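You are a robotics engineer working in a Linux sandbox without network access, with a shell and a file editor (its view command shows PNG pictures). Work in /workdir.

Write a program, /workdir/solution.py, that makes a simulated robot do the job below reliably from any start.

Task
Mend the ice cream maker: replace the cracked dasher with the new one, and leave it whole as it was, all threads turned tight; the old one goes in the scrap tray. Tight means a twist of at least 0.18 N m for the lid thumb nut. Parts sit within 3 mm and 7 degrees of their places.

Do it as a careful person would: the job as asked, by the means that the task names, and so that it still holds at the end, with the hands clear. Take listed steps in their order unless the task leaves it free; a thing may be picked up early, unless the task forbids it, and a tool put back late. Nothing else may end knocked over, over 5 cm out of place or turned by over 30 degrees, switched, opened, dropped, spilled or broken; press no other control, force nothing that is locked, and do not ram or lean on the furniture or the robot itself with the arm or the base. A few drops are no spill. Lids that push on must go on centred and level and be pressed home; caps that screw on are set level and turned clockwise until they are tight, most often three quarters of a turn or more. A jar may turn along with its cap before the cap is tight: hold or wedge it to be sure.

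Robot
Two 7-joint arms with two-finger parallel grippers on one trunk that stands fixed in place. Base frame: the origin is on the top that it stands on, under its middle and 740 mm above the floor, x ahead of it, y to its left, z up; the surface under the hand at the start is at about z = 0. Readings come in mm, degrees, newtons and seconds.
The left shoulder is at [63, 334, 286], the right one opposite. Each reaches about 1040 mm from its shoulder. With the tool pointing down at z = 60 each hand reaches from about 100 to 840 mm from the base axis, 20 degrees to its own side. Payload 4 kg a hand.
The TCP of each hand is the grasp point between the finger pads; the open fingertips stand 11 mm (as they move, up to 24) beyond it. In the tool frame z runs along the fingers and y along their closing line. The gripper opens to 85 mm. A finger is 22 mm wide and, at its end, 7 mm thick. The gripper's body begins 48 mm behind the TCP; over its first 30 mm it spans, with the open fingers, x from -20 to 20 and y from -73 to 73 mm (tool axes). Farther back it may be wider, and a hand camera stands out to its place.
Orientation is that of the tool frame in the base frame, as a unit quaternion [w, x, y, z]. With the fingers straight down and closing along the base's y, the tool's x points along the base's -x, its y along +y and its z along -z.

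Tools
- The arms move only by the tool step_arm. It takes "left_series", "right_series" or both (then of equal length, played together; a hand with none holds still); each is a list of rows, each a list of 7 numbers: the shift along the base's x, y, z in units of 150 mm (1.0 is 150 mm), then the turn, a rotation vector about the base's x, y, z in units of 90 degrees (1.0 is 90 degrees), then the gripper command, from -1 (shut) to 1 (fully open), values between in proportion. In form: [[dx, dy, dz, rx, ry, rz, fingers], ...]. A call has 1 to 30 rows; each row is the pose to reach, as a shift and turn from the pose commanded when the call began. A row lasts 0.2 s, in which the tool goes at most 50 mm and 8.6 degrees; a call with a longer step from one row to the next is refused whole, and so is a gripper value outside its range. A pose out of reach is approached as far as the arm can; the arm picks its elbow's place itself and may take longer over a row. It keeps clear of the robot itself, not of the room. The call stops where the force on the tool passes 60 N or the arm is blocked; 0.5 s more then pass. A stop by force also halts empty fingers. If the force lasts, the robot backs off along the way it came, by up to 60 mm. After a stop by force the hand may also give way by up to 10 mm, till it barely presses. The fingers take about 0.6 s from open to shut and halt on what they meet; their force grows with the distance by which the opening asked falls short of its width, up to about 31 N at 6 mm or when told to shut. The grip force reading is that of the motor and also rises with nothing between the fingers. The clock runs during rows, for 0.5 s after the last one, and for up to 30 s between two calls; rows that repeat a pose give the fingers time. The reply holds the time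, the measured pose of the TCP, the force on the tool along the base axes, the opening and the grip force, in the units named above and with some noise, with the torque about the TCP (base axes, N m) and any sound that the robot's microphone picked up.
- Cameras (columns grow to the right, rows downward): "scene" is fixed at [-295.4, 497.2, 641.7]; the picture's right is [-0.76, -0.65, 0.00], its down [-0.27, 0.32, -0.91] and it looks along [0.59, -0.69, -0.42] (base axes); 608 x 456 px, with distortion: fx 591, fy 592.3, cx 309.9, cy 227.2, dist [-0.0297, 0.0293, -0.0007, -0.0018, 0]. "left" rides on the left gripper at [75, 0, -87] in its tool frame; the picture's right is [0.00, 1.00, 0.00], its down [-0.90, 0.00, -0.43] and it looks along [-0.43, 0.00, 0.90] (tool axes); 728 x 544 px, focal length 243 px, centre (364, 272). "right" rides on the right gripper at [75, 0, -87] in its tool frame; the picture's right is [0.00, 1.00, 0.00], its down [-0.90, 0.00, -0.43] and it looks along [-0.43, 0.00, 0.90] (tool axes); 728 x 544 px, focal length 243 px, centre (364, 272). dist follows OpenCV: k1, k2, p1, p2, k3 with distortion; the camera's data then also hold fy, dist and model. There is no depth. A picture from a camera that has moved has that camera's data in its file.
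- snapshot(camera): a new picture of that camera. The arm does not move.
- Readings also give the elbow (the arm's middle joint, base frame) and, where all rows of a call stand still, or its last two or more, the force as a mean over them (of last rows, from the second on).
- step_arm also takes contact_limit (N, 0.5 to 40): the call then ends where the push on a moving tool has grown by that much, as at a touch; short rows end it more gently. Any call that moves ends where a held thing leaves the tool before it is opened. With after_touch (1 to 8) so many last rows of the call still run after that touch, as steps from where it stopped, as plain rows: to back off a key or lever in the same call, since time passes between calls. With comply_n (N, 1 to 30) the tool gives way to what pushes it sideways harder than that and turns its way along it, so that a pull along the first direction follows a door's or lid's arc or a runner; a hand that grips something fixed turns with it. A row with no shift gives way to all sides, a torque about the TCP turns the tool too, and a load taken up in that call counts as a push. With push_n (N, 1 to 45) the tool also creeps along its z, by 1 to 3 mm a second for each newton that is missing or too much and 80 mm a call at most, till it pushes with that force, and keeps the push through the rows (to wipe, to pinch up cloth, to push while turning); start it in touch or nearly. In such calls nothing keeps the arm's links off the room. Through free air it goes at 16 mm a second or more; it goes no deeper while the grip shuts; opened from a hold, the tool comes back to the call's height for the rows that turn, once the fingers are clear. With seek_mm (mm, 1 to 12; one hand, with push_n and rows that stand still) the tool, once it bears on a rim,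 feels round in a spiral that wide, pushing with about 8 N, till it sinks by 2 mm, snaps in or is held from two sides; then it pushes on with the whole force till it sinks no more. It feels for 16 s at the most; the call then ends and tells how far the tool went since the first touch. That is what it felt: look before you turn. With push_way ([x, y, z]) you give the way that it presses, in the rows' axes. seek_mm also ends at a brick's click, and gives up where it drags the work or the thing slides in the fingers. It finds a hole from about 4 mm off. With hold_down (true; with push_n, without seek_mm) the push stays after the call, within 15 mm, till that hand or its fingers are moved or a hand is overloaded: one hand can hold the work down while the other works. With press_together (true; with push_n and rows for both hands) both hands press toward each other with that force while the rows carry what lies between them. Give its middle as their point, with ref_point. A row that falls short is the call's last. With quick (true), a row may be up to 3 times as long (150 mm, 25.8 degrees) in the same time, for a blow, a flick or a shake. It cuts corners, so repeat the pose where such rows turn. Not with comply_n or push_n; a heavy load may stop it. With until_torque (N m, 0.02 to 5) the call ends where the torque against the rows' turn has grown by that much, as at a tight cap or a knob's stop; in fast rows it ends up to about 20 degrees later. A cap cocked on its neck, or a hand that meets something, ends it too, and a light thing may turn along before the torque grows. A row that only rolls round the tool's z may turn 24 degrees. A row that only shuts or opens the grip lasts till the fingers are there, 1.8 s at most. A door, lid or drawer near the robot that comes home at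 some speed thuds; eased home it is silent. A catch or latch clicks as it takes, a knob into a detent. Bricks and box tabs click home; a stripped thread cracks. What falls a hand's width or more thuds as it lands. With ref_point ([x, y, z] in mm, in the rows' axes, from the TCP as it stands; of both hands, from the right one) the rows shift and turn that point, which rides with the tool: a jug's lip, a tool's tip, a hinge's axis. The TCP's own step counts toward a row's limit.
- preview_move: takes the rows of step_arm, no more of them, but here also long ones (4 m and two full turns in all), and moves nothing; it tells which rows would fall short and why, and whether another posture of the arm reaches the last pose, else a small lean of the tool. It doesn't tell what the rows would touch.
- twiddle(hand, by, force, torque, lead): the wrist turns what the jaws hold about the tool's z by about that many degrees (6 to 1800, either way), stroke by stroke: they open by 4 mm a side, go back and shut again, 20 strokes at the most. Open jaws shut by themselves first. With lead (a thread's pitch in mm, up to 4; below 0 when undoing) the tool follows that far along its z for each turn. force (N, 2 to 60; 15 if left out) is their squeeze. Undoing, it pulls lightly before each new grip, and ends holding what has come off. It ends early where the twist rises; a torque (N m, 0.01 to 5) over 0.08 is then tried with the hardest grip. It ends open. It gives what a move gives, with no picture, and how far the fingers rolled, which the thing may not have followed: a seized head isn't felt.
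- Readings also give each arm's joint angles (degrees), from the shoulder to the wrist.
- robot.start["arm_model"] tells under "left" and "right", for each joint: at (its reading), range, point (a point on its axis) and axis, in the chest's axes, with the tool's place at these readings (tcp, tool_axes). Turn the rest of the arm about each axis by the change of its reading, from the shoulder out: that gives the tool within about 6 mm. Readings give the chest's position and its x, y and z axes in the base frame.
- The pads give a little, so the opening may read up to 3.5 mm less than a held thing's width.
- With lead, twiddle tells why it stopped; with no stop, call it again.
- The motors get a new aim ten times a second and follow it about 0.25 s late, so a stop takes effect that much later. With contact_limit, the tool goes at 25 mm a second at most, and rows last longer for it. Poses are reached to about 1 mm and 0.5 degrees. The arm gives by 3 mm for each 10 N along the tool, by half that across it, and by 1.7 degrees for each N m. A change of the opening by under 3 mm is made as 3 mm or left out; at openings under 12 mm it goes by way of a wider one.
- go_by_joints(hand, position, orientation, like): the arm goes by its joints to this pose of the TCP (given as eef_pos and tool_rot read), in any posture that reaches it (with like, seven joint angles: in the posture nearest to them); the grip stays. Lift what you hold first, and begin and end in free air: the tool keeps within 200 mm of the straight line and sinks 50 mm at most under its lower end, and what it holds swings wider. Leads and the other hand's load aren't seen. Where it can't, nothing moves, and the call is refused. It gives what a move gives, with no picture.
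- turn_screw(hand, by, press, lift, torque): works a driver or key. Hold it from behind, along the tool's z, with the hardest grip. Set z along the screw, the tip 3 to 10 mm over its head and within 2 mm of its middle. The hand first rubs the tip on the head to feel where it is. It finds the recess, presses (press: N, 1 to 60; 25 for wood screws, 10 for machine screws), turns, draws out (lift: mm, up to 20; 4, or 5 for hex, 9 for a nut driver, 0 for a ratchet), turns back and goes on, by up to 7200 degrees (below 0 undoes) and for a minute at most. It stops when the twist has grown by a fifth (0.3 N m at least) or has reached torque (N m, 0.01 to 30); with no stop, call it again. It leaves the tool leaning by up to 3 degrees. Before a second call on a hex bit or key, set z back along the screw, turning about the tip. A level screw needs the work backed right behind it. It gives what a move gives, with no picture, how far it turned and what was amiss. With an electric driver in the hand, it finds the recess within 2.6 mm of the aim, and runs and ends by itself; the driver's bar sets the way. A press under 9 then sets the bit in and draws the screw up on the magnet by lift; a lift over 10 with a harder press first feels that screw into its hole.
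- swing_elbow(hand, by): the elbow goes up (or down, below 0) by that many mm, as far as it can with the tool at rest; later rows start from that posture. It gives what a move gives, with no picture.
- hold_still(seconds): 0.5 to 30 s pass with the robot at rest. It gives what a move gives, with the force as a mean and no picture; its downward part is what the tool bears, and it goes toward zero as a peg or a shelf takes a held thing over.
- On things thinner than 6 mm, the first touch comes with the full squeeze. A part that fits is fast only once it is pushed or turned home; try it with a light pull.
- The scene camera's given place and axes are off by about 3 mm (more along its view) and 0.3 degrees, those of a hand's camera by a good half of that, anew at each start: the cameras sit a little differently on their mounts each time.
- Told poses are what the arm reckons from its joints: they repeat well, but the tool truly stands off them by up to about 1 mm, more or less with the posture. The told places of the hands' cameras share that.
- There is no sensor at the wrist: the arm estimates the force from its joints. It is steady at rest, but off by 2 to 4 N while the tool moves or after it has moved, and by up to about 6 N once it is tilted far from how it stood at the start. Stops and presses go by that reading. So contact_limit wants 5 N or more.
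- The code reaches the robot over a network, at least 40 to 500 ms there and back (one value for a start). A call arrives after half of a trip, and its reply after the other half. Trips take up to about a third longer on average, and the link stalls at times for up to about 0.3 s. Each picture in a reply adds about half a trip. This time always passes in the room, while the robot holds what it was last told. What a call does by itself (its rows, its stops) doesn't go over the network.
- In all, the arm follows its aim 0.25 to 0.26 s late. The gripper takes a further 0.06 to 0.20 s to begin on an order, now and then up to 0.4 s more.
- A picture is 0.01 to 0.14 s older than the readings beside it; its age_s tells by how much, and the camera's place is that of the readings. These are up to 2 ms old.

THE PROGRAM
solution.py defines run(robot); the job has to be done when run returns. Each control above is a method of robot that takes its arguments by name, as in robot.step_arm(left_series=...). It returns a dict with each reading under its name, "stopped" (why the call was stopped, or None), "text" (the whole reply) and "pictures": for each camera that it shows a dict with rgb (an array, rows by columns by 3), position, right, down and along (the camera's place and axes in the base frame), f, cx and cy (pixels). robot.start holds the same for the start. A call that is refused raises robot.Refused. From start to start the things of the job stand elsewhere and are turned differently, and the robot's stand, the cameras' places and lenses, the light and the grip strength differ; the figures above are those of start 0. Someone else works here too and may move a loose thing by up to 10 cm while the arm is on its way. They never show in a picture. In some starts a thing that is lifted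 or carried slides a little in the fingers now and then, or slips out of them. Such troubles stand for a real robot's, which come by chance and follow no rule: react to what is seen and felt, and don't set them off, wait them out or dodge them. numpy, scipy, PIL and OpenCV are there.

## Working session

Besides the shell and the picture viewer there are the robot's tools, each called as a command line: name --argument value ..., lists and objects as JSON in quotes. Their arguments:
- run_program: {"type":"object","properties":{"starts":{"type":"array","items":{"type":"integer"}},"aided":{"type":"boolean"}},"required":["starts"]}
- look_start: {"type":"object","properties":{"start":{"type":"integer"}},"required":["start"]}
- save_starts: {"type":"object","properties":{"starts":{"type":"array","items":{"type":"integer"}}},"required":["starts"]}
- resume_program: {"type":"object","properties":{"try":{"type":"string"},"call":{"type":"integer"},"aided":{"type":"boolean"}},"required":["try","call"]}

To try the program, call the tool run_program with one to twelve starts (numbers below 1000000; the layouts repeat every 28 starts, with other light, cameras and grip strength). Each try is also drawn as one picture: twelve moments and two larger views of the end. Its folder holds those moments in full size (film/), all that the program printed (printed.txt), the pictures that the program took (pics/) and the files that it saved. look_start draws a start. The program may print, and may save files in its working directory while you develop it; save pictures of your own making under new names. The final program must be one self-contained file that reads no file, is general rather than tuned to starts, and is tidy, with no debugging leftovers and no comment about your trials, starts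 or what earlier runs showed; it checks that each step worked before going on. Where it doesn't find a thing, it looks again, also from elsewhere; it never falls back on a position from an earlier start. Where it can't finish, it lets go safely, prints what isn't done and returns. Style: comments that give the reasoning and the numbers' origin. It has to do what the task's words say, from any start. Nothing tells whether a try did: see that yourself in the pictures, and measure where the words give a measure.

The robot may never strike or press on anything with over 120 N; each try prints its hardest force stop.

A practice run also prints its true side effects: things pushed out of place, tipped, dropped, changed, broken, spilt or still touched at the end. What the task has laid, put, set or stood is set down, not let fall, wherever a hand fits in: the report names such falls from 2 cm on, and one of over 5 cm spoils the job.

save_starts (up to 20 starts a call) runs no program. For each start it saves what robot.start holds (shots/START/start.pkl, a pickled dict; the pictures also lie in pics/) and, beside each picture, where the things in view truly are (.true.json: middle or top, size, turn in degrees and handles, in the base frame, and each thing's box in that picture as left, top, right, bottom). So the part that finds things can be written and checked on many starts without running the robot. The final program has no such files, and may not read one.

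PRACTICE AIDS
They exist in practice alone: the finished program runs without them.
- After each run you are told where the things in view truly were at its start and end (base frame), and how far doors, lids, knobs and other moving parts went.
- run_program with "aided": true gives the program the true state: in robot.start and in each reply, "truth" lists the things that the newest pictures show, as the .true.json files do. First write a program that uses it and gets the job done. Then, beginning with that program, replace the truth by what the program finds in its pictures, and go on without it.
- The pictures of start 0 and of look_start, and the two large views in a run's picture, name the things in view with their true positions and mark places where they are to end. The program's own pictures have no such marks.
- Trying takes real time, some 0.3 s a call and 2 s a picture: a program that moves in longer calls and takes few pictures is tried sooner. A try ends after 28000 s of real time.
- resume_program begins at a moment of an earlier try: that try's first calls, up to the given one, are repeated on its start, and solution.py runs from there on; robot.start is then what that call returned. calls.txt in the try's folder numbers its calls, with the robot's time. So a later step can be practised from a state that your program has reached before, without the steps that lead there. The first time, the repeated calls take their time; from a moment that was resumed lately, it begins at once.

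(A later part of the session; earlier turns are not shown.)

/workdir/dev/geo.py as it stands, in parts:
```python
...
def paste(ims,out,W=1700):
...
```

run_program --starts '[83,85,86,87,88,89,90,91,92,93,94,95]' --aided true

```text
start 83: the program ran to its end; ended at 834 s after 399 calls; force stops 0; side effects: none; picture: runs/047_start83/film.png
truly, at the start (base frame, mm): ice cream tub middle [317.0, -217.0, 68.0], turned -37.0 degrees; new dasher middle [243.0, -457.0, 82.0], turned -113.0 degrees; ice cream lid middle [317.0, -217.0, 134.0], turned -37.0 degrees; ice cream crank middle [335.0, -231.0, 176.0], turned -37.0 degrees; lid thumb nut middle [247.0, -164.0, 132.0], turned -37.0 degrees; lid thumb nut middle [387.0, -270.0, 132.0], turned -37.0 degrees; cracked dasher middle [317.0, -217.0, 94.0], turned -37.0 degrees; scrap top [458.0, 149.0, 4.0], turned -73.0 degrees; ice cream leaflet middle [590.0, -226.0, 133.0], turned -98.0 degrees; scrap tray middle [458.0, 149.0, 15.0], turned -73.0 degrees; dasher holder middle [243.0, -457.0, 11.0], turned -113.0 degrees
truly, at the end (base frame, mm): ice cream tub middle [317.0, -217.0, 68.0], turned -37.0 degrees; new dasher middle [317.0, -218.0, 94.0], turned -37.0 degrees; ice cream lid middle [317.0, -218.0, 134.0], turned 143.0 degrees; ice cream crank middle [335.0, -232.0, 176.0], turned -37.0 degrees; lid thumb nut middle [247.0, -164.0, 131.0], turned -60.0 degrees; lid thumb nut middle [387.0, -271.0, 131.0], turned -104.0 degrees; cracked dasher middle [459.0, 149.0, 9.0], turned 17.0 degrees; scrap top [458.0, 149.0, 4.0], turned -73.0 degrees; ice cream leaflet middle [590.0, -226.0, 133.0], turned -98.0 degrees; dasher holder middle [243.0, -457.0, 11.0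], turned -113.0 degrees
Trying to put on the lid: the fingers closed to 0 mm instead of on the lid.
t 834.0

start 85: the program ran to its end; ended at 741 s after 404 calls; force stops 0; side effects: none; picture: runs/047_start85/film.png
truly, at the start (base frame, mm): ice cream tub middle [292.0, -105.0, 68.0], turned -21.0 degrees; new dasher middle [306.0, -304.0, 82.0], turned -76.0 degrees; ice cream lid middle [292.0, -105.0, 134.0], turned -21.0 degrees; ice cream crank middle [313.0, -113.0, 176.0], turned -21.0 degrees; lid thumb nut middle [210.0, -73.0, 132.0], turned -21.0 degrees; lid thumb nut middle [374.0, -136.0, 132.0], turned -21.0 degrees; cracked dasher middle [292.0, -105.0, 94.0], turned -21.0 degrees; scrap top [550.0, 187.0, 4.0], turned -52.0 degrees; ice cream leaflet middle [572.0, -176.0, 133.0], turned -99.0 degrees; dasher holder middle [306.0, -304.0, 11.0], turned -76.0 degrees; scrap tray middle [550.0, 187.0, 15.0], turned -52.0 degrees
truly, at the end (base frame, mm): ice cream tub middle [292.0, -105.0, 68.0], turned -21.0 degrees; new dasher middle [292.0, -105.0, 94.0], turned -21.0 degrees; ice cream lid middle [292.0, -105.0, 134.0], turned -21.0 degrees; ice cream crank middle [312.0, -113.0, 176.0], turned -21.0 degrees; lid thumb nut middle [210.0, -73.0, 131.0], turned -46.0 degrees; lid thumb nut middle [374.0, -137.0, 131.0], turned -88.0 degrees; cracked dasher middle [549.0, 188.0, 9.0], turned -141.0 degrees; scrap top [550.0, 187.0, 4.0], turned -52.0 degrees; dasher holder middle [306.0, -304.0, 11.0], turned -76.0 degrees; ice cream leaflet middle [572.0, -176.0, 133.0], turned -99.0 degrees
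t 740.7

start 86: the program ran to its end; ended at 841 s after 408 calls; force stops 0; side effects: none; picture: runs/047_start86/film.png
truly, at the start (base frame, mm): ice cream tub middle [221.0, -120.0, 68.0], turned -142.0 degrees; new dasher middle [245.0, -358.0, 82.0], turned -86.0 degrees; ice cream lid middle [221.0, -120.0, 134.0], turned -142.0 degrees; ice cream crank middle [203.0, -133.0, 176.0], turned -142.0 degrees; lid thumb nut middle [291.0, -66.0, 132.0], turned -142.0 degrees; lid thumb nut middle [152.0, -173.0, 132.0], turned -142.0 degrees; cracked dasher middle [221.0, -120.0, 94.0], turned -142.0 degrees; scrap top [337.0, 133.0, 4.0], turned -113.0 degrees; ice cream leaflet middle [579.0, -226.0, 133.0], turned -80.0 degrees; dasher holder middle [245.0, -358.0, 11.0], turned -86.0 degrees; scrap tray middle [337.0, 133.0, 15.0], turned -113.0 degrees
truly, at the end (base frame, mm): ice cream tub middle [222.0, -120.0, 68.0], turned -144.0 degrees; new dasher middle [222.0, -120.0, 94.0], turned 37.0 degrees; ice cream lid middle [221.0, -120.0, 134.0], turned -144.0 degrees; ice cream crank middle [203.0, -133.0, 176.0], turned -143.0 degrees; lid thumb nut middle [293.0, -68.0, 131.0], turned -168.0 degrees; lid thumb nut middle [151.0, -173.0, 131.0], turned -108.0 degrees; cracked dasher middle [336.0, 132.0, 9.0], turned 157.0 degrees; scrap top [337.0, 133.0, 4.0], turned -113.0 degrees; dasher holder middle [245.0, -358.0, 11.0], turned -86.0 degrees; scrap tray middle [337.0, 133.0, 15.0], turned -113.0 degrees; ice cream leaflet middle [579.0, -226.0, 133.0], turned -80.0 degrees
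t 841.0

start 87: the program ran to its end; ended at 749 s after 385 calls; force stops 0; side effects: none; picture: runs/047_start87/film.png
truly, at the start (base frame, mm): ice cream tub middle [330.0, -184.0, 68.0], turned -105.0 degrees; new dasher middle [193.0, -469.0, 82.0], turned -104.0 degrees; ice cream lid middle [330.0, -184.0, 134.0], turned -105.0 degrees; ice cream crank middle [324.0, -206.0, 176.0], turned -105.0 degrees; lid thumb nut middle [353.0, -99.0, 132.0], turned -105.0 degrees; lid thumb nut middle [307.0, -269.0, 132.0], turned -105.0 degrees; cracked dasher middle [330.0, -184.0, 94.0], turned -105.0 degrees; scrap top [319.0, 99.0, 4.0], turned -99.0 degrees; ice cream leaflet middle [623.0, -120.0, 133.0], turned -92.0 degrees; scrap tray middle [319.0, 99.0, 15.0], turned -99.0 degrees; dasher holder middle [193.0, -469.0, 11.0], turned -104.0 degrees
truly, at the end (base frame, mm): ice cream tub middle [330.0, -184.0, 68.0], turned -105.0 degrees; new dasher middle [330.0, -183.0, 94.0], turned -105.0 degrees; ice cream lid middle [330.0, -183.0, 134.0], turned -105.0 degrees; ice cream crank middle [324.0, -205.0, 176.0], turned -105.0 degrees; lid thumb nut middle [352.0, -98.0, 131.0], turned 171.0 degrees; lid thumb nut middle [307.0, -269.0, 131.0], turned -172.0 degrees; cracked dasher middle [319.0, 97.0, 9.0], turned -9.0 degrees; scrap top [319.0, 99.0, 4.0], turned -99.0 degrees; ice cream leaflet middle [623.0, -120.0, 133.0], turned -92.0 degrees; scrap tray middle [319.0, 99.0, 15.0], turned -99.0 degrees; dasher holder middle [193.0, -469.0, 11.0], turned -104.0 degrees
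t 749.2

start 88: the program ran to its end; ended at 1431 s after 637 calls; force stops 0; side effects: none; picture: runs/047_start88/film.png
truly, at the start (base frame, mm): ice cream tub middle [231.0, -245.0, 68.0], turned -90.0 degrees; new dasher middle [362.0, -325.0, 82.0], turned -87.0 degrees; ice cream lid middle [231.0, -245.0, 134.0], turned -90.0 degrees; ice cream crank middle [231.0, -268.0, 176.0], turned -90.0 degrees; lid thumb nut middle [232.0, -157.0, 132.0], turned -90.0 degrees; lid thumb nut middle [231.0, -333.0, 132.0], turned -90.0 degrees; cracked dasher middle [231.0, -245.0, 94.0], turned -90.0 degrees; scrap top [253.0, 105.0, 4.0], turned -94.0 degrees; ice cream leaflet middle [599.0, -292.0, 133.0], turned -92.0 degrees; dasher holder middle [362.0, -325.0, 11.0], turned -87.0 degrees
truly, at the end (base frame, mm): ice cream tub middle [231.0, -245.0, 68.0], turned -91.0 degrees; new dasher middle [231.0, -244.0, 94.0], turned -91.0 degrees; ice cream lid middle [230.0, -244.0, 134.0], turned -90.0 degrees; ice cream crank middle [231.0, -267.0, 176.0], turned -91.0 degrees; lid thumb nut middle [230.0, -333.0, 131.0], turned 180.0 degrees; lid thumb nut middle [232.0, -157.0, 131.0], turned -152.0 degrees; cracked dasher middle [251.0, 106.0, 9.0], turned -5.0 degrees; scrap top [252.0, 105.0, 4.0], turned -95.0 degrees; dasher holder middle [361.0, -325.0, 11.0], turned -87.0 degrees; ice cream leaflet middle [599.0, -292.0, 133.0], turned -92.0 degrees; scrap tray middle [252.0, 105.0, 15.0], turned -95.0 degrees
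Trying to take off the first thumb nut: the first thumb nut slipped out of the fingers.
Trying to take off the first thumb nut: the fingers met something on their way to the first thumb nut.
Trying to take off the first thumb nut: the first thumb nut slipped out of the fingers.
Trying to take off the first thumb nut: the first thumb nut slipped out of the fingers.
Trying to take off the lid: the lid slipped out of the fingers.
Trying to put on the lid: the lid slipped out of the fingers.
Trying to put on the lid: the lid is not where it was.
Trying to screw the first thumb nut tight: the first thumb nut is not where it was.
Trying to screw the second thumb nut tight: the second thumb nut is not where it was.
Trying to screw the second thumb nut tight: the second thumb nut is not where it was.
Trying to screw the second thumb nut tight: the second thumb nut slipped out of the fingers.
t 1430.8

start 89: the program ran to its end; ended at 880 s after 428 calls; force stops 0; side effects: none; picture: runs/047_start89/film.png
truly, at the start (base frame, mm): ice cream tub middle [294.0, -157.0, 68.0], turned -109.0 degrees; new dasher middle [337.0, -387.0, 82.0], turned -129.0 degrees; ice cream lid middle [294.0, -157.0, 134.0], turned -109.0 degrees; ice cream crank middle [287.0, -179.0, 176.0], turned -109.0 degrees; lid thumb nut middle [323.0, -74.0, 132.0], turned -109.0 degrees; lid thumb nut middle [266.0, -241.0, 132.0], turned -109.0 degrees; cracked dasher middle [294.0, -157.0, 94.0], turned -109.0 degrees; scrap top [277.0, 136.0, 4.0], turned -56.0 degrees; dasher holder middle [337.0, -387.0, 11.0], turned -129.0 degrees; scrap tray middle [277.0, 136.0, 15.0], turned -56.0 degrees; ice cream leaflet middle [588.0, -165.0, 133.0], turned -103.0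 degrees
truly, at the end (base frame, mm): ice cream tub middle [294.0, -157.0, 68.0], turned -109.0 degrees; new dasher middle [295.0, -156.0, 94.0], turned -108.0 degrees; ice cream lid middle [294.0, -156.0, 134.0], turned -109.0 degrees; ice cream crank middle [287.0, -176.0, 176.0], turned -108.0 degrees; lid thumb nut middle [322.0, -73.0, 131.0], turned -167.0 degrees; lid thumb nut middle [266.0, -240.0, 131.0], turned -131.0 degrees; cracked dasher middle [277.0, 135.0, 9.0], turned 33.0 degrees; scrap top [277.0, 136.0, 4.0], turned -56.0 degrees; ice cream leaflet middle [588.0, -165.0, 133.0], turned -103.0 degrees; dasher holder middle [337.0, -387.0, 11.0], turned -129.0 degrees; scrap tray middle [277.0, 136.0, 15.0], turned -56.0 degrees
t 880.0

start 90: the program ran to its end; ended at 559 s after 164 calls; force stops 0; side effects: none; picture: runs/047_start90/film.png
truly, at the start (base frame, mm): ice cream tub middle [263.0, -194.0, 68.0], turned -127.0 degrees; new dasher middle [242.0, -398.0, 82.0], turned -115.0 degrees; ice cream lid middle [263.0, -194.0, 134.0], turned -127.0 degrees; ice cream crank middle [249.0, -212.0, 176.0], turned -127.0 degrees; lid thumb nut middle [315.0, -123.0, 132.0], turned -127.0 degrees; cracked dasher middle [263.0, -194.0, 94.0], turned -127.0 degrees; scrap top [291.0, 178.0, 4.0], turned -65.0 degrees; ice cream leaflet middle [538.0, -245.0, 133.0], turned -101.0 degrees; dasher holder middle [242.0, -398.0, 11.0], turned -115.0 degrees; scrap tray middle [291.0, 178.0, 15.0], turned -65.0 degrees
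truly, at the end (base frame, mm): ice cream tub middle [263.0, -194.0, 68.0], turned -127.0 degrees; new dasher middle [242.0, -398.0, 82.0], turned -115.0 degrees; ice cream lid middle [263.0, -194.0, 134.0], turned -127.0 degrees; ice cream crank middle [286.0, -256.0, 137.0], turned 173.0 degrees; lid thumb nut middle [315.0, -123.0, 132.0], turned -127.0 degrees; lid thumb nut middle [210.0, -264.0, 132.0], turned -127.0 degrees; cracked dasher middle [263.0, -194.0, 94.0], turned -127.0 degrees; scrap top [291.0, 178.0, 4.0], turned -65.0 degrees; dasher holder middle [242.0, -398.0, 11.0], turned -115.0 degrees; ice cream leaflet middle [538.0, -245.0, 133.0], turned -101.0 degrees
Trying to take off the crank: the crank slipped out of the fingers.
Trying to take off the crank: the fingers met something on their way to the crank.
Trying to take off the crank: the fingers met something on their way to the crank.
Trying to take off the crank: the fingers met something on their way to the crank.
Trying to take off the crank: the fingers met something on their way to the crank.
Trying to take off the crank: the fingers met something on their way to the crank.
Trying to take off the crank: the fingers met something on their way to the crank.
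Trying to take off the crank: the fingers met something on their way to the crank.
Trying to take off the crank: the fingers met something on their way to the crank.
Not done: take off the crank; take off the first thumb nut; take off the second thumb nut; take off the lid; lay the cracked dasher in the scrap tray; put in the new dasher; put on the lid; screw the first thumb nut tight; screw the second thumb nut tight; put on the crank.
t 559.2

start 91: the program ran to its end; ended at 824 s after 388 calls; force stops 0; side effects: none; picture: runs/047_start91/film.png
truly, at the start (base frame, mm): ice cream tub middle [409.0, 186.0, 68.0], turned -174.0 degrees; new dasher middle [278.0, 35.0, 82.0], turned -177.0 degrees; ice cream lid middle [409.0, 186.0, 134.0], turned -174.0 degrees; ice cream crank middle [386.0, 184.0, 176.0], turned -174.0 degrees; lid thumb nut middle [496.0, 196.0, 132.0], turned -174.0 degrees; lid thumb nut middle [321.0, 177.0, 132.0], turned -174.0 degrees; cracked dasher middle [409.0, 186.0, 94.0], turned -174.0 degrees; scrap top [531.0, -22.0, 4.0], turned -162.0 degrees; dasher holder middle [278.0, 35.0, 11.0], turned -177.0 degrees; scrap tray middle [531.0, -22.0, 15.0], turned -162.0 degrees; ice cream leaflet middle [550.0, -277.0, 133.0], turned 171.0 degrees
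truly, at the end (base frame, mm): ice cream tub middle [408.0, 186.0, 68.0], turned -175.0 degrees; new dasher middle [408.0, 187.0, 94.0], turned -175.0 degrees; ice cream lid middle [408.0, 187.0, 134.0], turned -175.0 degrees; ice cream crank middle [386.0, 185.0, 176.0], turned -175.0 degrees; lid thumb nut middle [496.0, 194.0, 131.0], turned 157.0 degrees; lid thumb nut middle [321.0, 179.0, 131.0], turned 90.0 degrees; cracked dasher middle [529.0, -23.0, 9.0], turned -73.0 degrees; scrap top [531.0, -22.0, 4.0], turned -162.0 degrees; dasher holder middle [277.0, 36.0, 11.0], turned -177.0 degrees; scrap tray middle [531.0, -22.0, 15.0], turned -162.0 degrees; ice cream leaflet middle [550.0, -277.0, 133.0], turned 171.0 degrees
t 824.0

start 92: the program ran to its end; ended at 871 s after 431 calls; force stops 0; side effects: none; picture: runs/047_start92/film.png
truly, at the start (base frame, mm): ice cream tub middle [405.0, -223.0, 68.0], turned -92.0 degrees; new dasher middle [302.0, -470.0, 82.0], turned -62.0 degrees; ice cream lid middle [405.0, -223.0, 134.0], turned -92.0 degrees; ice cream crank middle [405.0, -246.0, 176.0], turned -92.0 degrees; lid thumb nut middle [408.0, -135.0, 132.0], turned -92.0 degrees; lid thumb nut middle [402.0, -311.0, 132.0], turned -92.0 degrees; cracked dasher middle [405.0, -223.0, 94.0], turned -92.0 degrees; scrap top [344.0, 12.0, 4.0], turned -92.0 degrees; ice cream leaflet middle [629.0, -208.0, 133.0], turned -86.0 degrees; dasher holder middle [302.0, -470.0, 11.0], turned -62.0 degrees; scrap tray middle [344.0, 12.0, 15.0], turned -92.0 degrees
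truly, at the end (base frame, mm): ice cream tub middle [405.0, -223.0, 68.0], turned -92.0 degrees; new dasher middle [406.0, -223.0, 94.0], turned -92.0 degrees; ice cream lid middle [405.0, -222.0, 134.0], turned -92.0 degrees; ice cream crank middle [405.0, -245.0, 176.0], turned -92.0 degrees; lid thumb nut middle [408.0, -135.0, 131.0], turned -157.0 degrees; lid thumb nut middle [402.0, -311.0, 131.0], turned -18.0 degrees; cracked dasher middle [345.0, 12.0, 9.0], turned -3.0 degrees; scrap top [344.0, 12.0, 4.0], turned -92.0 degrees; ice cream leaflet middle [629.0, -208.0, 133.0], turned -86.0 degrees; scrap tray middle [344.0, 12.0, 15.0], turned -92.0 degrees; dasher holder middle [301.0, -470.0, 11.0], turned -62.0 degrees
Trying to put in the new dasher: the new dasher slipped out of the fingers.
t 870.8

start 93: the program ran to its end; ended at 740 s after 390 calls; force stops 0; side effects: none; picture: runs/047_start93/film.png
truly, at the start (base frame, mm): ice cream tub middle [308.0, -78.0, 68.0], turned -113.0 degrees; new dasher middle [196.0, -417.0, 82.0], turned -110.0 degrees; ice cream lid middle [308.0, -78.0, 134.0], turned -113.0 degrees; ice cream crank middle [299.0, -99.0, 176.0], turned -113.0 degrees; lid thumb nut middle [342.0, 3.0, 132.0], turned -113.0 degrees; lid thumb nut middle [274.0, -160.0, 132.0], turned -113.0 degrees; cracked dasher middle [308.0, -78.0, 94.0], turned -113.0 degrees; scrap top [404.0, 193.0, 4.0], turned -107.0 degrees; scrap tray middle [404.0, 193.0, 15.0], turned -107.0 degrees; ice cream leaflet middle [576.0, -170.0, 133.0], turned -102.0 degrees; dasher holder middle [196.0, -417.0, 11.0], turned -110.0 degrees
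truly, at the end (base frame, mm): ice cream tub middle [308.0, -79.0, 68.0], turned -114.0 degrees; new dasher middle [308.0, -78.0, 94.0], turned -113.0 degrees; ice cream lid middle [309.0, -79.0, 134.0], turned -114.0 degrees; ice cream crank middle [300.0, -99.0, 176.0], turned -113.0 degrees; lid thumb nut middle [343.0, 2.0, 131.0], turned 177.0 degrees; lid thumb nut middle [273.0, -159.0, 131.0], turned -166.0 degrees; cracked dasher middle [395.0, 202.0, 9.0], turned -18.0 degrees; scrap top [393.0, 198.0, 4.0], turned -106.0 degrees; ice cream leaflet middle [576.0, -170.0, 133.0], turned -102.0 degrees; scrap tray middle [393.0, 198.0, 15.0], turned -106.0 degrees; dasher holder middle [196.0, -416.0, 11.0], turned -110.0 degrees
t 740.1

start 94: the program ran to its end; ended at 744 s after 392 calls; force stops 0; side effects: none; picture: runs/047_start94/film.png
truly, at the start (base frame, mm): ice cream tub middle [439.0, -168.0, 68.0], turned -98.0 degrees; new dasher middle [451.0, -497.0, 82.0], turned -74.0 degrees; ice cream lid middle [439.0, -168.0, 134.0], turned -98.0 degrees; ice cream crank middle [436.0, -191.0, 176.0], turned -98.0 degrees; lid thumb nut middle [451.0, -81.0, 132.0], turned -98.0 degrees; lid thumb nut middle [427.0, -256.0, 132.0], turned -98.0 degrees; cracked dasher middle [439.0, -168.0, 94.0], turned -98.0 degrees; scrap top [245.0, 71.0, 4.0], turned -66.0 degrees; ice cream leaflet middle [629.0, 43.0, 133.0], turned -43.0 degrees; dasher holder middle [451.0, -497.0, 11.0], turned -74.0 degrees
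truly, at the end (base frame, mm): ice cream tub middle [439.0, -169.0, 68.0], turned -98.0 degrees; new dasher middle [439.0, -169.0, 94.0], turned -97.0 degrees; ice cream lid middle [439.0, -170.0, 134.0], turned -98.0 degrees; ice cream crank middle [437.0, -192.0, 176.0], turned -97.0 degrees; lid thumb nut middle [450.0, -82.0, 131.0], turned -164.0 degrees; lid thumb nut middle [427.0, -256.0, 131.0], turned -113.0 degrees; cracked dasher middle [246.0, 70.0, 9.0], turned -156.0 degrees; scrap top [245.0, 71.0, 4.0], turned -66.0 degrees; ice cream leaflet middle [629.0, 43.0, 133.0], turned -43.0 degrees; scrap tray middle [245.0, 71.0, 15.0], turned -66.0 degrees; dasher holder middle [451.0, -497.0, 11.0], turned -74.0 degrees
t 743.5

start 95: the program ran to its end; ended at 1460 s after 727 calls; force stops 0; side effects: none; picture: runs/047_start95/film.png
truly, at the start (base frame, mm): ice cream tub middle [369.0, -402.0, 68.0], turned -73.0 degrees; new dasher middle [106.0, -487.0, 82.0], turned -106.0 degrees; ice cream lid middle [369.0, -402.0, 134.0], turned -73.0 degrees; ice cream crank middle [376.0, -423.0, 176.0], turned -73.0 degrees; lid thumb nut middle [344.0, -317.0, 132.0], turned -73.0 degrees; lid thumb nut middle [395.0, -486.0, 132.0], turned -73.0 degrees; cracked dasher middle [369.0, -402.0, 94.0], turned -73.0 degrees; scrap top [337.0, -142.0, 4.0], turned 98.0 degrees; ice cream leaflet middle [631.0, -186.0, 133.0], turned -92.0 degrees; scrap tray middle [337.0, -142.0, 15.0], turned 98.0 degrees
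truly, at the end (base frame, mm): ice cream tub middle [369.0, -402.0, 68.0], turned -73.0 degrees; new dasher middle [370.0, -402.0, 94.0], turned -75.0 degrees; ice cream lid middle [370.0, -402.0, 134.0], turned -73.0 degrees; ice cream crank middle [376.0, -424.0, 176.0], turned -75.0 degrees; lid thumb nut middle [344.0, -318.0, 131.0], turned -158.0 degrees; lid thumb nut middle [395.0, -486.0, 131.0], turned -13.0 degrees; cracked dasher middle [225.0, -187.0, 9.0], turned -2.0 degrees; scrap top [221.0, -192.0, 4.0], turned 98.0 degrees; scrap tray middle [221.0, -192.0, 15.0], turned 98.0 degrees; dasher holder middle [105.0, -487.0, 11.0], turned -106.0 degrees
Trying to lay the cracked dasher in the scrap tray: the cracked dasher slipped out of the fingers.
Trying to lay the cracked dasher in the scrap tray: the cracked dasher slipped out of the fingers.
Trying to lay the cracked dasher in the scrap tray: the scrap tray is not where it was.
Trying to put on the lid: the new dasher is not where it was.
Trying to put on the lid: the new dasher is not where it was.
Trying to put on the lid: the lid stops 14 mm off its seat.
Trying to put on the lid: the lid stops 11 mm off its seat.
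Trying to put on the lid: the lid stops 7 mm off its seat.
Trying to put on the lid: the lid did not come to rest at the height expected.
Trying to screw the first thumb nut tight: the first thumb nut has moved.
Trying to screw the first thumb nut tight: the fingers met something on their way to the first thumb nut.
Trying to screw the first thumb nut tight: the fingers met something on their way to the first thumb nut.
Trying to screw the first thumb nut tight: the fingers met something on their way to the first thumb nut.
Trying to screw the first thumb nut tight: the fingers met something on their way to the first thumb nut.
Trying to put on the crank: the crank is not where it was.
t 1460.3
```

```bash
cd /workdir; bash dev/brief.sh 047 | grep -v "find dasher holder\|rolled \[\] set()"
```

```text
## 047_start83 ['cpu 66.562406218']
    put on the lid call 163  the fingers closed to 0 mm instead of on the lid
    022 find lid 0.86 [242.  174.5   0. ] true-est [-2.   0.5 -0. ] yaw 2/-177.9 tilt 0/0.0
    025 find lid 0.84 [240.6 174.5   0. ] true-est [-0.6  0.5 -0. ] yaw 2/-177.9 tilt 0/0.0
## 047_start85 ['cpu 53.982672258']
## 047_start86 ['cpu 53.438458041000004']
## 047_start87 ['cpu 52.450682652']
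    screw the first thumb nut tight call 196 nudges 1
## 047_start88 ['cpu 206.32742646600002']
    take off the first thumb nut call 22  the first thumb nut slipped out of the fingers
    007 find first thumb nut 0.85 [342.8   2.   14. ] true-est [ 0.1 -0.4  0. ] yaw -62/-1.6 tilt 90/90.0
    010 find first thumb nut 0.78 [342.9   2.2  14. ] true-est [-0.1 -0.6 -0. ] yaw -62/-1.5 tilt 90/90.0
    take off the first thumb nut call 22  the fingers met something on their way to the first thumb nut
    013 find first thumb nut 0.77 [341.8   2.3  14. ] true-est [ 0.8 -0.3 -0. ] yaw -62/-150.1 tilt 90/90.0
    016 find first thumb nut 0.68 [343.2   0.7  14. ] true-est [-0.2  0.5  0. ] yaw -62/-3.6 tilt 90/90.0
    017 follow first thumb nut True 0.69 moved [-0.4  0.4  0. ] [-0. -0.  0.] true-est [ 0.3  0.2 -0. ] yaw -62/-3.6 tilt 90/90.0
    take off the first thumb nut call 22  the first thumb nut slipped out of the fingers
    019 find first thumb nut 0.90 [370.7  30.7  20. ] true-est [1.3 0.3 1. ] yaw -172/119.7 tilt 180/180.0
    022 find first thumb nut 0.83 [371.6  31.1  20. ] true-est [ 0.4 -0.1  1. ] yaw -172/-111.0 tilt 180/180.0
    take off the first thumb nut call 22  the first thumb nut slipped out of the fingers
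    028 find first thumb nut 0.89 [546.7 -14.5   4.1] true-est [ 0.9 -0.1  1.4] yaw 68/120.2 tilt 50/49.0
    031 find first thumb nut 0.73 [548.6 -24.2  -0. ] true-est [0.4 2.2 2. ] yaw 68/120.5 tilt 50/0.0
    take off the lid call 202  the lid slipped out of the fingers
    037 find lid 0.83 [ 231.3 -244.5  115.1] true-est [ 0.7  0.5 -0.1] yaw -90/-90.2 tilt 0/0.0
    040 find lid 0.72 [ 232.1 -244.7  115.1] true-est [-0.1  0.7 -0.1] yaw -90/-90.3 tilt 0/0.0
    put on the lid call 283  the lid slipped out of the fingers
    052 find lid 0.87 [ 368.2 -455.9    0. ] true-est [ 0.8 -0.1  0. ] yaw -132/-131.7 tilt 0/0.0
    055 find lid 0.79 [ 367.8 -456.4    0. ] true-est [1.2 0.4 0. ] yaw -132/48.2 tilt 0/0.0
    056 follow lid False 0.04 moved [0. 0. 0.] [0. 0. 0.] true-est [-71.8 -66.6   0. ] yaw -132/48.2 tilt 0/0.0
    put on the lid call 283  the lid is not where it was
    058 find lid 0.86 [ 296. -523.    0.] true-est [-0. -0.  0.] yaw -132/-132.2 tilt 0/0.0
    061 find lid 0.78 [ 296.1 -523.4    0. ] true-est [-0.1  0.4  0. ] yaw -132/-132.0 tilt 0/0.0
    065 follow first thumb nut False 0.58 moved [0. 0. 0.] [0. 0. 0.] true-est [0.4 2.2 2. ] yaw 68/120.5 tilt 50/0.0
    screw the first thumb nut tight call 337  the first thumb nut is not where it was
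    067 find first thumb nut 0.91 [548.7 -24.   -0. ] true-est [0.3 2.  2. ] yaw 68/120.5 tilt 50/0.0
    070 find first thumb nut 0.81 [429.6 -29.6  -0. ] true-est [ 0.4 -0.4  1. ] yaw -100/-45.4 tilt 0/0.0
    080 follow second thumb nut False 0.00 moved [0. 0. 0.] [0. 0. 0.] true-est [119.4   7.4   2. ] yaw 68/-90.0 tilt 50/0.0
    screw the second thumb nut tight call 445  the second thumb nut is not where it was
    082 find second thumb nut 0.86 [549.3 -23.1  -0. ] true-est [-0.3  1.1  2. ] yaw 68/34.6 tilt 50/0.0
    085 find second thumb nut 0.66 [546.9 -21.6  26.7] true-est [ 0.5  0.8 -4.9] yaw 68/145.2 tilt 50/168.5
    086 follow second thumb nut False 0.49 moved [0. 0. 0.] [0. 0. 0.] true-est [ 0.5  0.8 -4.9] yaw 68/145.2 tilt 50/168.5
    screw the second thumb nut tight call 445  the second thumb nut is not where it was
    088 find second thumb nut 0.90 [549.2 -23.4  -0. ] true-est [-0.2  1.4  2. ] yaw 68/52.0 tilt 50/0.0
    091 find second thumb nut 0.71 [546.9 -14.5   5.1] true-est [ 0.7 -0.4  0.1] yaw 68/-5.2 tilt 50/46.5
    screw the second thumb nut tight call 445  the second thumb nut slipped out of the fingers
    094 find second thumb nut 0.86 [ 378.6 -391.5   14. ] true-est [ 0.7 -0.2  0. ] yaw 20/-68.7 tilt 90/90.0
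    097 find second thumb nut 0.75 [ 379.1 -391.8   14. ] true-est [0.3 0.1 0. ] yaw 20/-69.3 tilt 90/90.0
    099 follow second thumb nut True 0.76 moved [ 5.8 -0.9 -1.6] [ -2.7 -15.2   4.1] true-est [-2.6  0.4  3.3] yaw 161/4.7 tilt 0/15.5
    101 follow second thumb nut True 0.83 moved [-10.5  -7.9   0. ] [0.  0.  3.4] true-est [0.5 0.9 1. ] yaw -158/48.4 tilt 0/0.0
    rolled [] {'heard: thud stopped (left hand): the held thing left the tool; the commanded pose is now the measured one', 'heard: thud stopped in row 3 (left hand): the held thing left the tool; the commanded pose is now the measured one'}
## 047_start89 ['cpu 56.133877285000004']
    screw the first thumb nut tight call 185 nudges 7
## 047_start90 ['cpu 168.08812595']
    take off the crank call 6  the crank slipped out of the fingers
    004 find crank 0.85 [ 309.2 -235.9  137.1] true-est [ 1.6 -1.4 -0.5] yaw 173/173.3 tilt 90/88.8
    007 find crank 0.82 [ 309.5 -235.4  136.7] true-est [ 1.1 -1.7  0.6] yaw 173/173.7 tilt 90/90.6
    take off the crank call 6  the fingers met something on their way to the crank
    010 find crank 0.81 [ 309.5 -235.8  136.7] true-est [ 1.1 -1.2  0.6] yaw 173/173.8 tilt 90/90.6
    013 find crank 0.80 [ 309.5 -235.4  136.7] true-est [ 1.1 -1.6  0.6] yaw 173/173.9 tilt 90/90.6
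    take off the crank call 6  the fingers met something on their way to the crank
    016 find crank 0.81 [ 309.8 -235.6  136.7] true-est [ 0.8 -1.5  0.6] yaw 173/173.7 tilt 90/90.6
    019 find crank 0.75 [ 309.6 -235.4  136.7] true-est [ 1.1 -1.7  0.6] yaw 173/173.6 tilt 90/90.6
    take off the crank call 6  the fingers met something on their way to the crank
    022 find crank 0.84 [ 309.7 -236.4  136.7] true-est [ 1.  -0.7  0.6] yaw 173/173.5 tilt 90/90.6
    025 find crank 0.80 [ 309.8 -235.8  136.7] true-est [ 1.  -1.4  0.6] yaw 173/173.4 tilt 90/90.6
    take off the crank call 6  the fingers met something on their way to the crank
    028 find crank 0.88 [ 309.1 -235.7  136.7] true-est [ 1.5 -1.3  0.6] yaw 173/173.8 tilt 90/90.6
    031 find crank 0.84 [ 309.6 -235.9  136.7] true-est [ 1.  -1.2  0.6] yaw 173/173.7 tilt 90/90.6
    take off the crank call 6  the fingers met something on their way to the crank
    034 find crank 0.88 [ 311.  -236.   136.7] true-est [-0.4 -1.   0.6] yaw 173/173.8 tilt 90/90.6
    037 find crank 0.78 [ 310.  -235.4  136.7] true-est [ 0.6 -1.6  0.6] yaw 173/173.9 tilt 90/90.6
    take off the crank call 6  the fingers met something on their way to the crank
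    040 find crank 0.85 [ 310.2 -236.2  140.2] true-est [ 0.4 -0.9 -2.5] yaw 173/173.7 tilt 90/91.1
    043 find crank 0.81 [ 309.5 -235.9  136.7] true-est [ 1.  -1.2  0.6] yaw 173/173.8 tilt 90/90.6
    take off the crank call 6  the fingers met something on their way to the crank
    046 find crank 0.89 [ 310.5 -236.3  136.7] true-est [ 0.1 -0.7  0.6] yaw 173/173.9 tilt 90/90.6
    049 find crank 0.80 [ 309.9 -236.5  136.7] true-est [ 0.7 -0.5  0.6] yaw 173/173.7 tilt 90/90.6
    take off the crank call 6  the fingers met something on their way to the crank
## 047_start91 ['cpu 53.072216831999995']
    001 find scrap tray 0.68 [528.5 -20.4   0. ]
    001 find scrap tray 0.68 [528.5 -20.4   0. ]
## 047_start92 ['cpu 71.22186514799999']
    008 follow second thumb nut True 0.71 moved [-0.  0.  0.] [-0.  -0.1  0. ] true-est [-0.8  0.4  0.9] yaw -92/-92.1 tilt 0/0.1
    put in the new dasher call 149  the new dasher slipped out of the fingers
    022 find new dasher 0.77 [ 406.7 -223.    18.1] true-est [-0.   0.3  0.2] yaw -95/-92.3 tilt 9/9.5
    025 find new dasher 0.80 [ 405.9 -224.6   19.5] true-est [-0.2  0.9 -1.4] yaw -95/84.9 tilt 9/8.9
    042 follow second thumb nut True 0.61 moved [-0.   0.   0.1] [0. 0. 0.] true-est [-0.9 -0.2  0.1] yaw -119/-91.3 tilt 0/0.1
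## 047_start93 ['cpu 54.503287706']
    014 follow cracked dasher True 0.61 moved [ 0. -0.  0.] [0.  0.1 0.1] true-est [-0.9  0.8 -0.9] yaw -113/-112.8 tilt 0/0.1
    016 follow scrap tray True 0.77 moved [-11.9   3.   -0.6] [0.  0.  1.1] true-est [0.5 0.3 0.6] yaw -106/74.3 tilt 0/0.0
    016 follow cracked dasher True 0.69 moved [-1.7  1.1  0. ] [-0.   0.  -2.4] true-est [0.9 3.1 0.4] yaw -18/-18.0 tilt 90/89.9
## 047_start94 ['cpu 50.529956868999996']
## 047_start95 ['cpu 204.28435154200002']
    lay the cracked dasher in the scrap tray call 130  the cracked dasher slipped out of the fingers
    018 find cracked dasher 0.87 [736.9 235.4   5. ] true-est [-0.8 -0.2 -0. ] yaw 138/-41.8 tilt 90/90.0
    021 find cracked dasher 0.84 [736.6 235.4   6.3] true-est [-0.4 -0.2 -1.1] yaw 138/138.2 tilt 90/90.1
    lay the cracked dasher in the scrap tray call 130  the cracked dasher slipped out of the fingers
    024 find cracked dasher 0.56 [ 371.4 -183.5    5. ] true-est [-0.7 -0.8  2. ] yaw 24/-156.4 tilt 92/90.0
    027 find cracked dasher 0.44
    028 find cracked dasher 0.37
    029 find cracked dasher 0.57 [520.8 -41.7   5. ] true-est [-1.7  0.3 -0. ] yaw 83/-97.0 tilt 90/90.0
    032 find cracked dasher 0.81 [518.9 -41.1   5.2] true-est [ 0.3 -0.2 -0.5] yaw 83/83.0 tilt 90/89.8
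    034 follow scrap tray False 0.05 moved [0. 0. 0.] [0. 0. 0.] true-est [-116.5  -49.7    0. ] yaw 98/-82.6 tilt 0/0.0
    lay the cracked dasher in the scrap tray call 130  the scrap tray is not where it was
    036 find scrap tray 0.73 [ 222.6 -193.9    0. ] true-est [-1.6  1.9  0. ] yaw 98/98.1 tilt 0/0.0
    042 follow lid True 0.91 moved [  4.1 -13.3   0.4] [0.  0.  1.5] true-est [ 0.5  0.3 -0.4] yaw -133/-133.2 tilt 0/0.0
    043 follow new dasher False 0.41 moved [0. 0. 0.] [0. 0. 0.] true-est [-10.3  -2.7  -0.8] yaw -73/106.3 tilt 9/0.3
    put on the lid call 243  the new dasher is not where it was
    045 find new dasher 0.74 [ 368.2 -403.4    7.8] true-est [ 1.6  3.4 10.5] yaw -73/113.8 tilt 9/9.6
    048 find new dasher 0.58 [ 370.6 -401.2    6.4] true-est [-1.2 -0.4 11.8] yaw -73/-62.6 tilt 9/8.9
    052 follow new dasher False 0.56 moved [0. 0. 0.] [0. 0. 0.] true-est [-1.2 -0.4 11.8] yaw -73/-62.6 tilt 9/8.9
    put on the lid call 243  the new dasher is not where it was
    054 find new dasher 0.85 [ 369.4 -401.9   20.6] true-est [ 0.5  0.1 -2.3] yaw -73/106.8 tilt 9/9.2
    057 find new dasher 0.87 [ 368.8 -401.8   18.8] true-est [ 0.8  0.2 -0.6] yaw -73/107.0 tilt 9/9.1
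    059 follow tub True 0.57 moved [-0. -0. -0.] [0. 0. 0.] true-est [0.1 0.9 0.5] yaw -73/-73.4 tilt 0/0.0
    060 follow tub True 0.56 moved [ 0.   0.2 -0. ] [ 0.  0. -0.] true-est [0.1 0.6 0.5] yaw -73/-73.4 tilt 0/0.0
    063 follow lid True 0.66 moved [ 0.6  0.7 -0. ] [ 1.3 -1.3  0.2] true-est [ 0.2 -0.   0.1] yaw -73/-72.9 tilt 3/2.0
    put on the lid call 243  the lid stops 14 mm off its seat
    put on the lid call 243  the lid stops 11 mm off its seat
    put on the lid call 243  the lid stops 7 mm off its seat
    079 follow lid False 0.33 moved [0. 0. 0.] [0. 0. 0.] true-est [-1.7  0.5 -0.5] yaw -42/-45.1 tilt 5/1.0
    put on the lid call 243 nudges 11
    082 follow first thumb nut True 0.83 moved [-21.9 -15.1   0.4] [ 0.   0.  13.6] true-est [-0.   0.3  0.6] yaw -72/-31.4 tilt 0/0.0
    screw the first thumb nut tight call 420  the first thumb nut has moved
    screw the first thumb nut tight call 420  the fingers met something on their way to the first thumb nut
    085 find first thumb nut 0.88 [ 438.1 -585.4    0.4] true-est [-0.1  0.4  0.6] yaw -72/-31.4 tilt 0/0.0
    088 find first thumb nut 0.86 [ 438.1 -585.5    0.4] true-est [-0.1  0.5  0.6] yaw -72/-31.4 tilt 0/0.0
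    screw the first thumb nut tight call 420  the fingers met something on their way to the first thumb nut
    091 find first thumb nut 0.89 [ 437.6 -585.8    0.4] true-est [0.4 0.8 0.6] yaw -72/-31.4 tilt 0/0.0
    094 find first thumb nut 0.85 [ 437.7 -585.4    0.4] true-est [0.3 0.4 0.6] yaw -72/-31.4 tilt 0/0.0
    screw the first thumb nut tight call 420  the fingers met something on their way to the first thumb nut
    097 find first thumb nut 0.90 [ 438.2 -585.2    0.4] true-est [-0.2  0.2  0.6] yaw -72/-31.4 tilt 0/0.0
    100 find first thumb nut 0.87 [ 437.9 -585.6    0.4] true-est [0.1 0.6 0.6] yaw -72/-31.4 tilt 0/0.0
    screw the first thumb nut tight call 420  the fingers met something on their way to the first thumb nut
    103 find first thumb nut 0.90 [ 437.8 -585.5    0.4] true-est [0.2 0.5 0.6] yaw -72/-31.4 tilt 0/0.0
    106 find first thumb nut 0.88 [ 438.1 -585.3    0.4] true-est [-0.1  0.3  0.6] yaw -72/-31.4 tilt 0/0.0
    screw the first thumb nut tight call 420 nudges 1
    118 follow second thumb nut False 0.54 moved [0. 0. 0.] [0. 0. 0.] true-est [ 0.2  0.5 -0. ] yaw -123/-93.1 tilt 0/0.4
    126 follow crank False 0.02 moved [0. 0. 0.] [0. 0. 0.] true-est [-49.3 -72.1   1.5] yaw 43/0.1 tilt 0/0.0
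    put on the crank call 690  the crank is not where it was
    128 find crank 0.75 [ 476.1 -568.     0. ] true-est [0.4 0.8 1.5] yaw 43/42.6 tilt 0/0.0
    131 find crank 0.83 [ 476.2 -568.1   -0. ] true-est [0.3 0.9 1.5] yaw 43/42.6 tilt 0/0.0
    rolled [] {'heard: thud, thud stopped (right hand): the held thing left the tool; the commanded pose is now the measured one'}
```

```bash
cd /workdir; grep -v "find\|LOOK\|look_at\|follow" runs/047_start90/log.txt | grep "approach\|TROUBLE" | grep -v "swing\|jaws\|travel" | cut -c1-170 | sed -n 4,32p; python3 -c "
from PIL import Image
a=Image.open('runs/047_start90/look008.png').crop((214,130,514,430)).resize((450,450));b=Image.open('runs/047_start90/look006.png').crop((164,50,564,450)).resize((450,450))
c=Image.new('RGB',(900,450));c.paste(a,(0,0));c.paste(b,(450,0));c.save('dev/m1.png')"
```

```text
 30 102.4 r move<approach<pick [ 253.8 -266.   191.3] [  0.3   0.7 -95.8] f [-0.2  1.2  1.4] tz 0.19 gap 41.0 q [ 16  -5  -1 136  -1  49  67]
 31 105.0 r feel<approach<pick [ 254.1 -266.5  158.3] [  0.1   0.5 -95.8] f [ 0.2 -0.8  1.4] tz 0.06 gap 41.0 q [ 16   0  -1 140  -1  40  68] TOUCH
 32 106.3 r feel<approach<pick [ 254.4 -266.3  158.5] [  0.3   0.7 -95.8] f [ 0.2 -0.3  0.4] tz 0.07 gap 41.0 q [ 16   0  -1 140  -1  40  68] TOUCH
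!!!! TROUBLE the fingers met something on their way to the crank
 47 158.8 r move<approach<pick [ 254.4 -266.2  190.8] [  0.    0.7 -96.2] f [-0.6  1.   2.1] tz -0.04 gap 41.4 q [ 20  -5   3 136  -1  49  67]
 48 161.4 r feel<approach<pick [ 254.1 -266.3  158. ] [ -0.1   0.7 -96.2] f [-0.2  1.3  3.2] tz 0.08 gap 41.4 q [ 20   0   3 140  -1  40  68] TOUCH
 49 162.7 r feel<approach<pick [ 254.3 -266.2  158.1] [ -0.1   0.7 -96.2] f [-0.3  1.5  2.2] tz 0.07 gap 41.4 q [ 20   0   3 140  -1  40  68] TOUCH
!!!! TROUBLE the fingers met something on their way to the crank
 64 219.9 r move<approach<pick [ 254.2 -266.4  191.2] [  0.5   0.7 -96.2] f [-0.3 -0.3  0.4] tz 0.08 gap 40.7 q [ 16  -5  -1 136  -1  49  67]
 65 222.5 r feel<approach<pick [ 254.3 -266.3  158.3] [  0.3   0.7 -96.2] f [-0.8  0.6  2.4] tz 0.0 gap 40.7 q [ 15   0  -2 140  -1  40  68] TOUCH
 66 223.9 r feel<approach<pick [ 254.7 -266.3  158.4] [  0.4   0.8 -96.2] f [-0.9  0.6  1.6] tz -0.03 gap 40.7 q [ 15   0  -2 140  -1  40  67] TOUCH
!!!! TROUBLE the fingers met something on their way to the crank
 81 273.2 r move<approach<pick [ 254.1 -266.2  191.2] [  0.3   0.7 -96.2] f [0.3 0.9 2.1] tz 0.12 gap 41.4 q [ 17  -5   0 136  -1  49  67]
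 82 275.8 r feel<approach<pick [ 254.1 -266.3  158.2] [  0.1   0.7 -96.2] f [-0.4  0.1  2.3] tz 0.14 gap 41.4 q [ 17   0   0 140  -1  40  67] TOUCH
 83 277.1 r feel<approach<pick [ 254.7 -266.2  158.2] [  0.2   0.6 -96.2] f [0.  0.3 1.8] tz 0.14 gap 41.4 q [ 17   0   0 140  -1  40  67] TOUCH
!!!! TROUBLE the fingers met something on their way to the crank
100 336.8 l move<approach<pick [ 255.5 -266.   192.1] [-0.2 -0.7 84. ] f [0.4 0.7 2.1] tz -0.07 gap 40.7 q [72 50  0 51  0 80 24]
101 339.5 l feel<approach<pick [ 256.2 -266.5  158. ] [-0.2 -0.7 84. ] f [-0.2 -0.4  1.6] tz 0.02 gap 40.7 q [72 51  0 54  0 75 24] TOUCH
102 341.1 l feel<approach<pick [ 256.2 -266.3  157.8] [-0.1 -0.5 84. ] f [0.8 0.1 0.7] tz 0.02 gap 40.7 q [72 51  0 55  0 75 24] TOUCH
!!!! TROUBLE the fingers met something on their way to the crank
121 406.9 l move<approach<pick [ 254.8 -265.6  191.3] [-0.3 -0.7 84.3] f [0.6 0.5 2.7] tz -0.21 gap 40.7 q [72 50  1 51  0 80 24]
122 409.6 l feel<approach<pick [ 255.6 -265.7  158.4] [-0.2 -0.7 84.3] f [0.6 0.  2.7] tz 0.0 gap 40.7 q [72 51  0 54  0 75 24] TOUCH
123 411.2 l feel<approach<pick [ 255.3 -265.8  158.5] [-0.3 -0.7 84.3] f [0.1 0.3 2.7] tz -0.19 gap 40.7 q [72 51  0 54  0 75 24] TOUCH
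!!!! TROUBLE the fingers met something on their way to the crank
143 477.7 l move<approach<pick [ 254.  -264.9  191.2] [-0.1 -0.5 83.8] f [0.8 0.5 0.9] tz 0.03 gap 41.4 q [72 49  0 52  0 80 24]
144 480.4 l feel<approach<pick [ 254.5 -265.1  158.4] [-0.2 -0.6 83.7] f [0.4 1.4 2.7] tz 0.07 gap 41.4 q [72 51  0 55  1 75 24] TOUCH
145 482.0 l feel<approach<pick [ 254.8 -265.2  158.4] [-0.2 -0.6 83.7] f [0.6 1.  2.2] tz 0.07 gap 41.4 q [72 51  0 55  1 75 24] TOUCH
!!!! TROUBLE the fingers met something on their way to the crank
161 549.4 l move<approach<pick [ 255.8 -265.   193.9] [  0.4  -9.2 -96. ] f [0.3 0.7 0.9] tz 0.06 gap 41.0 q [  70   42    1   66   -5   63 -152]
```

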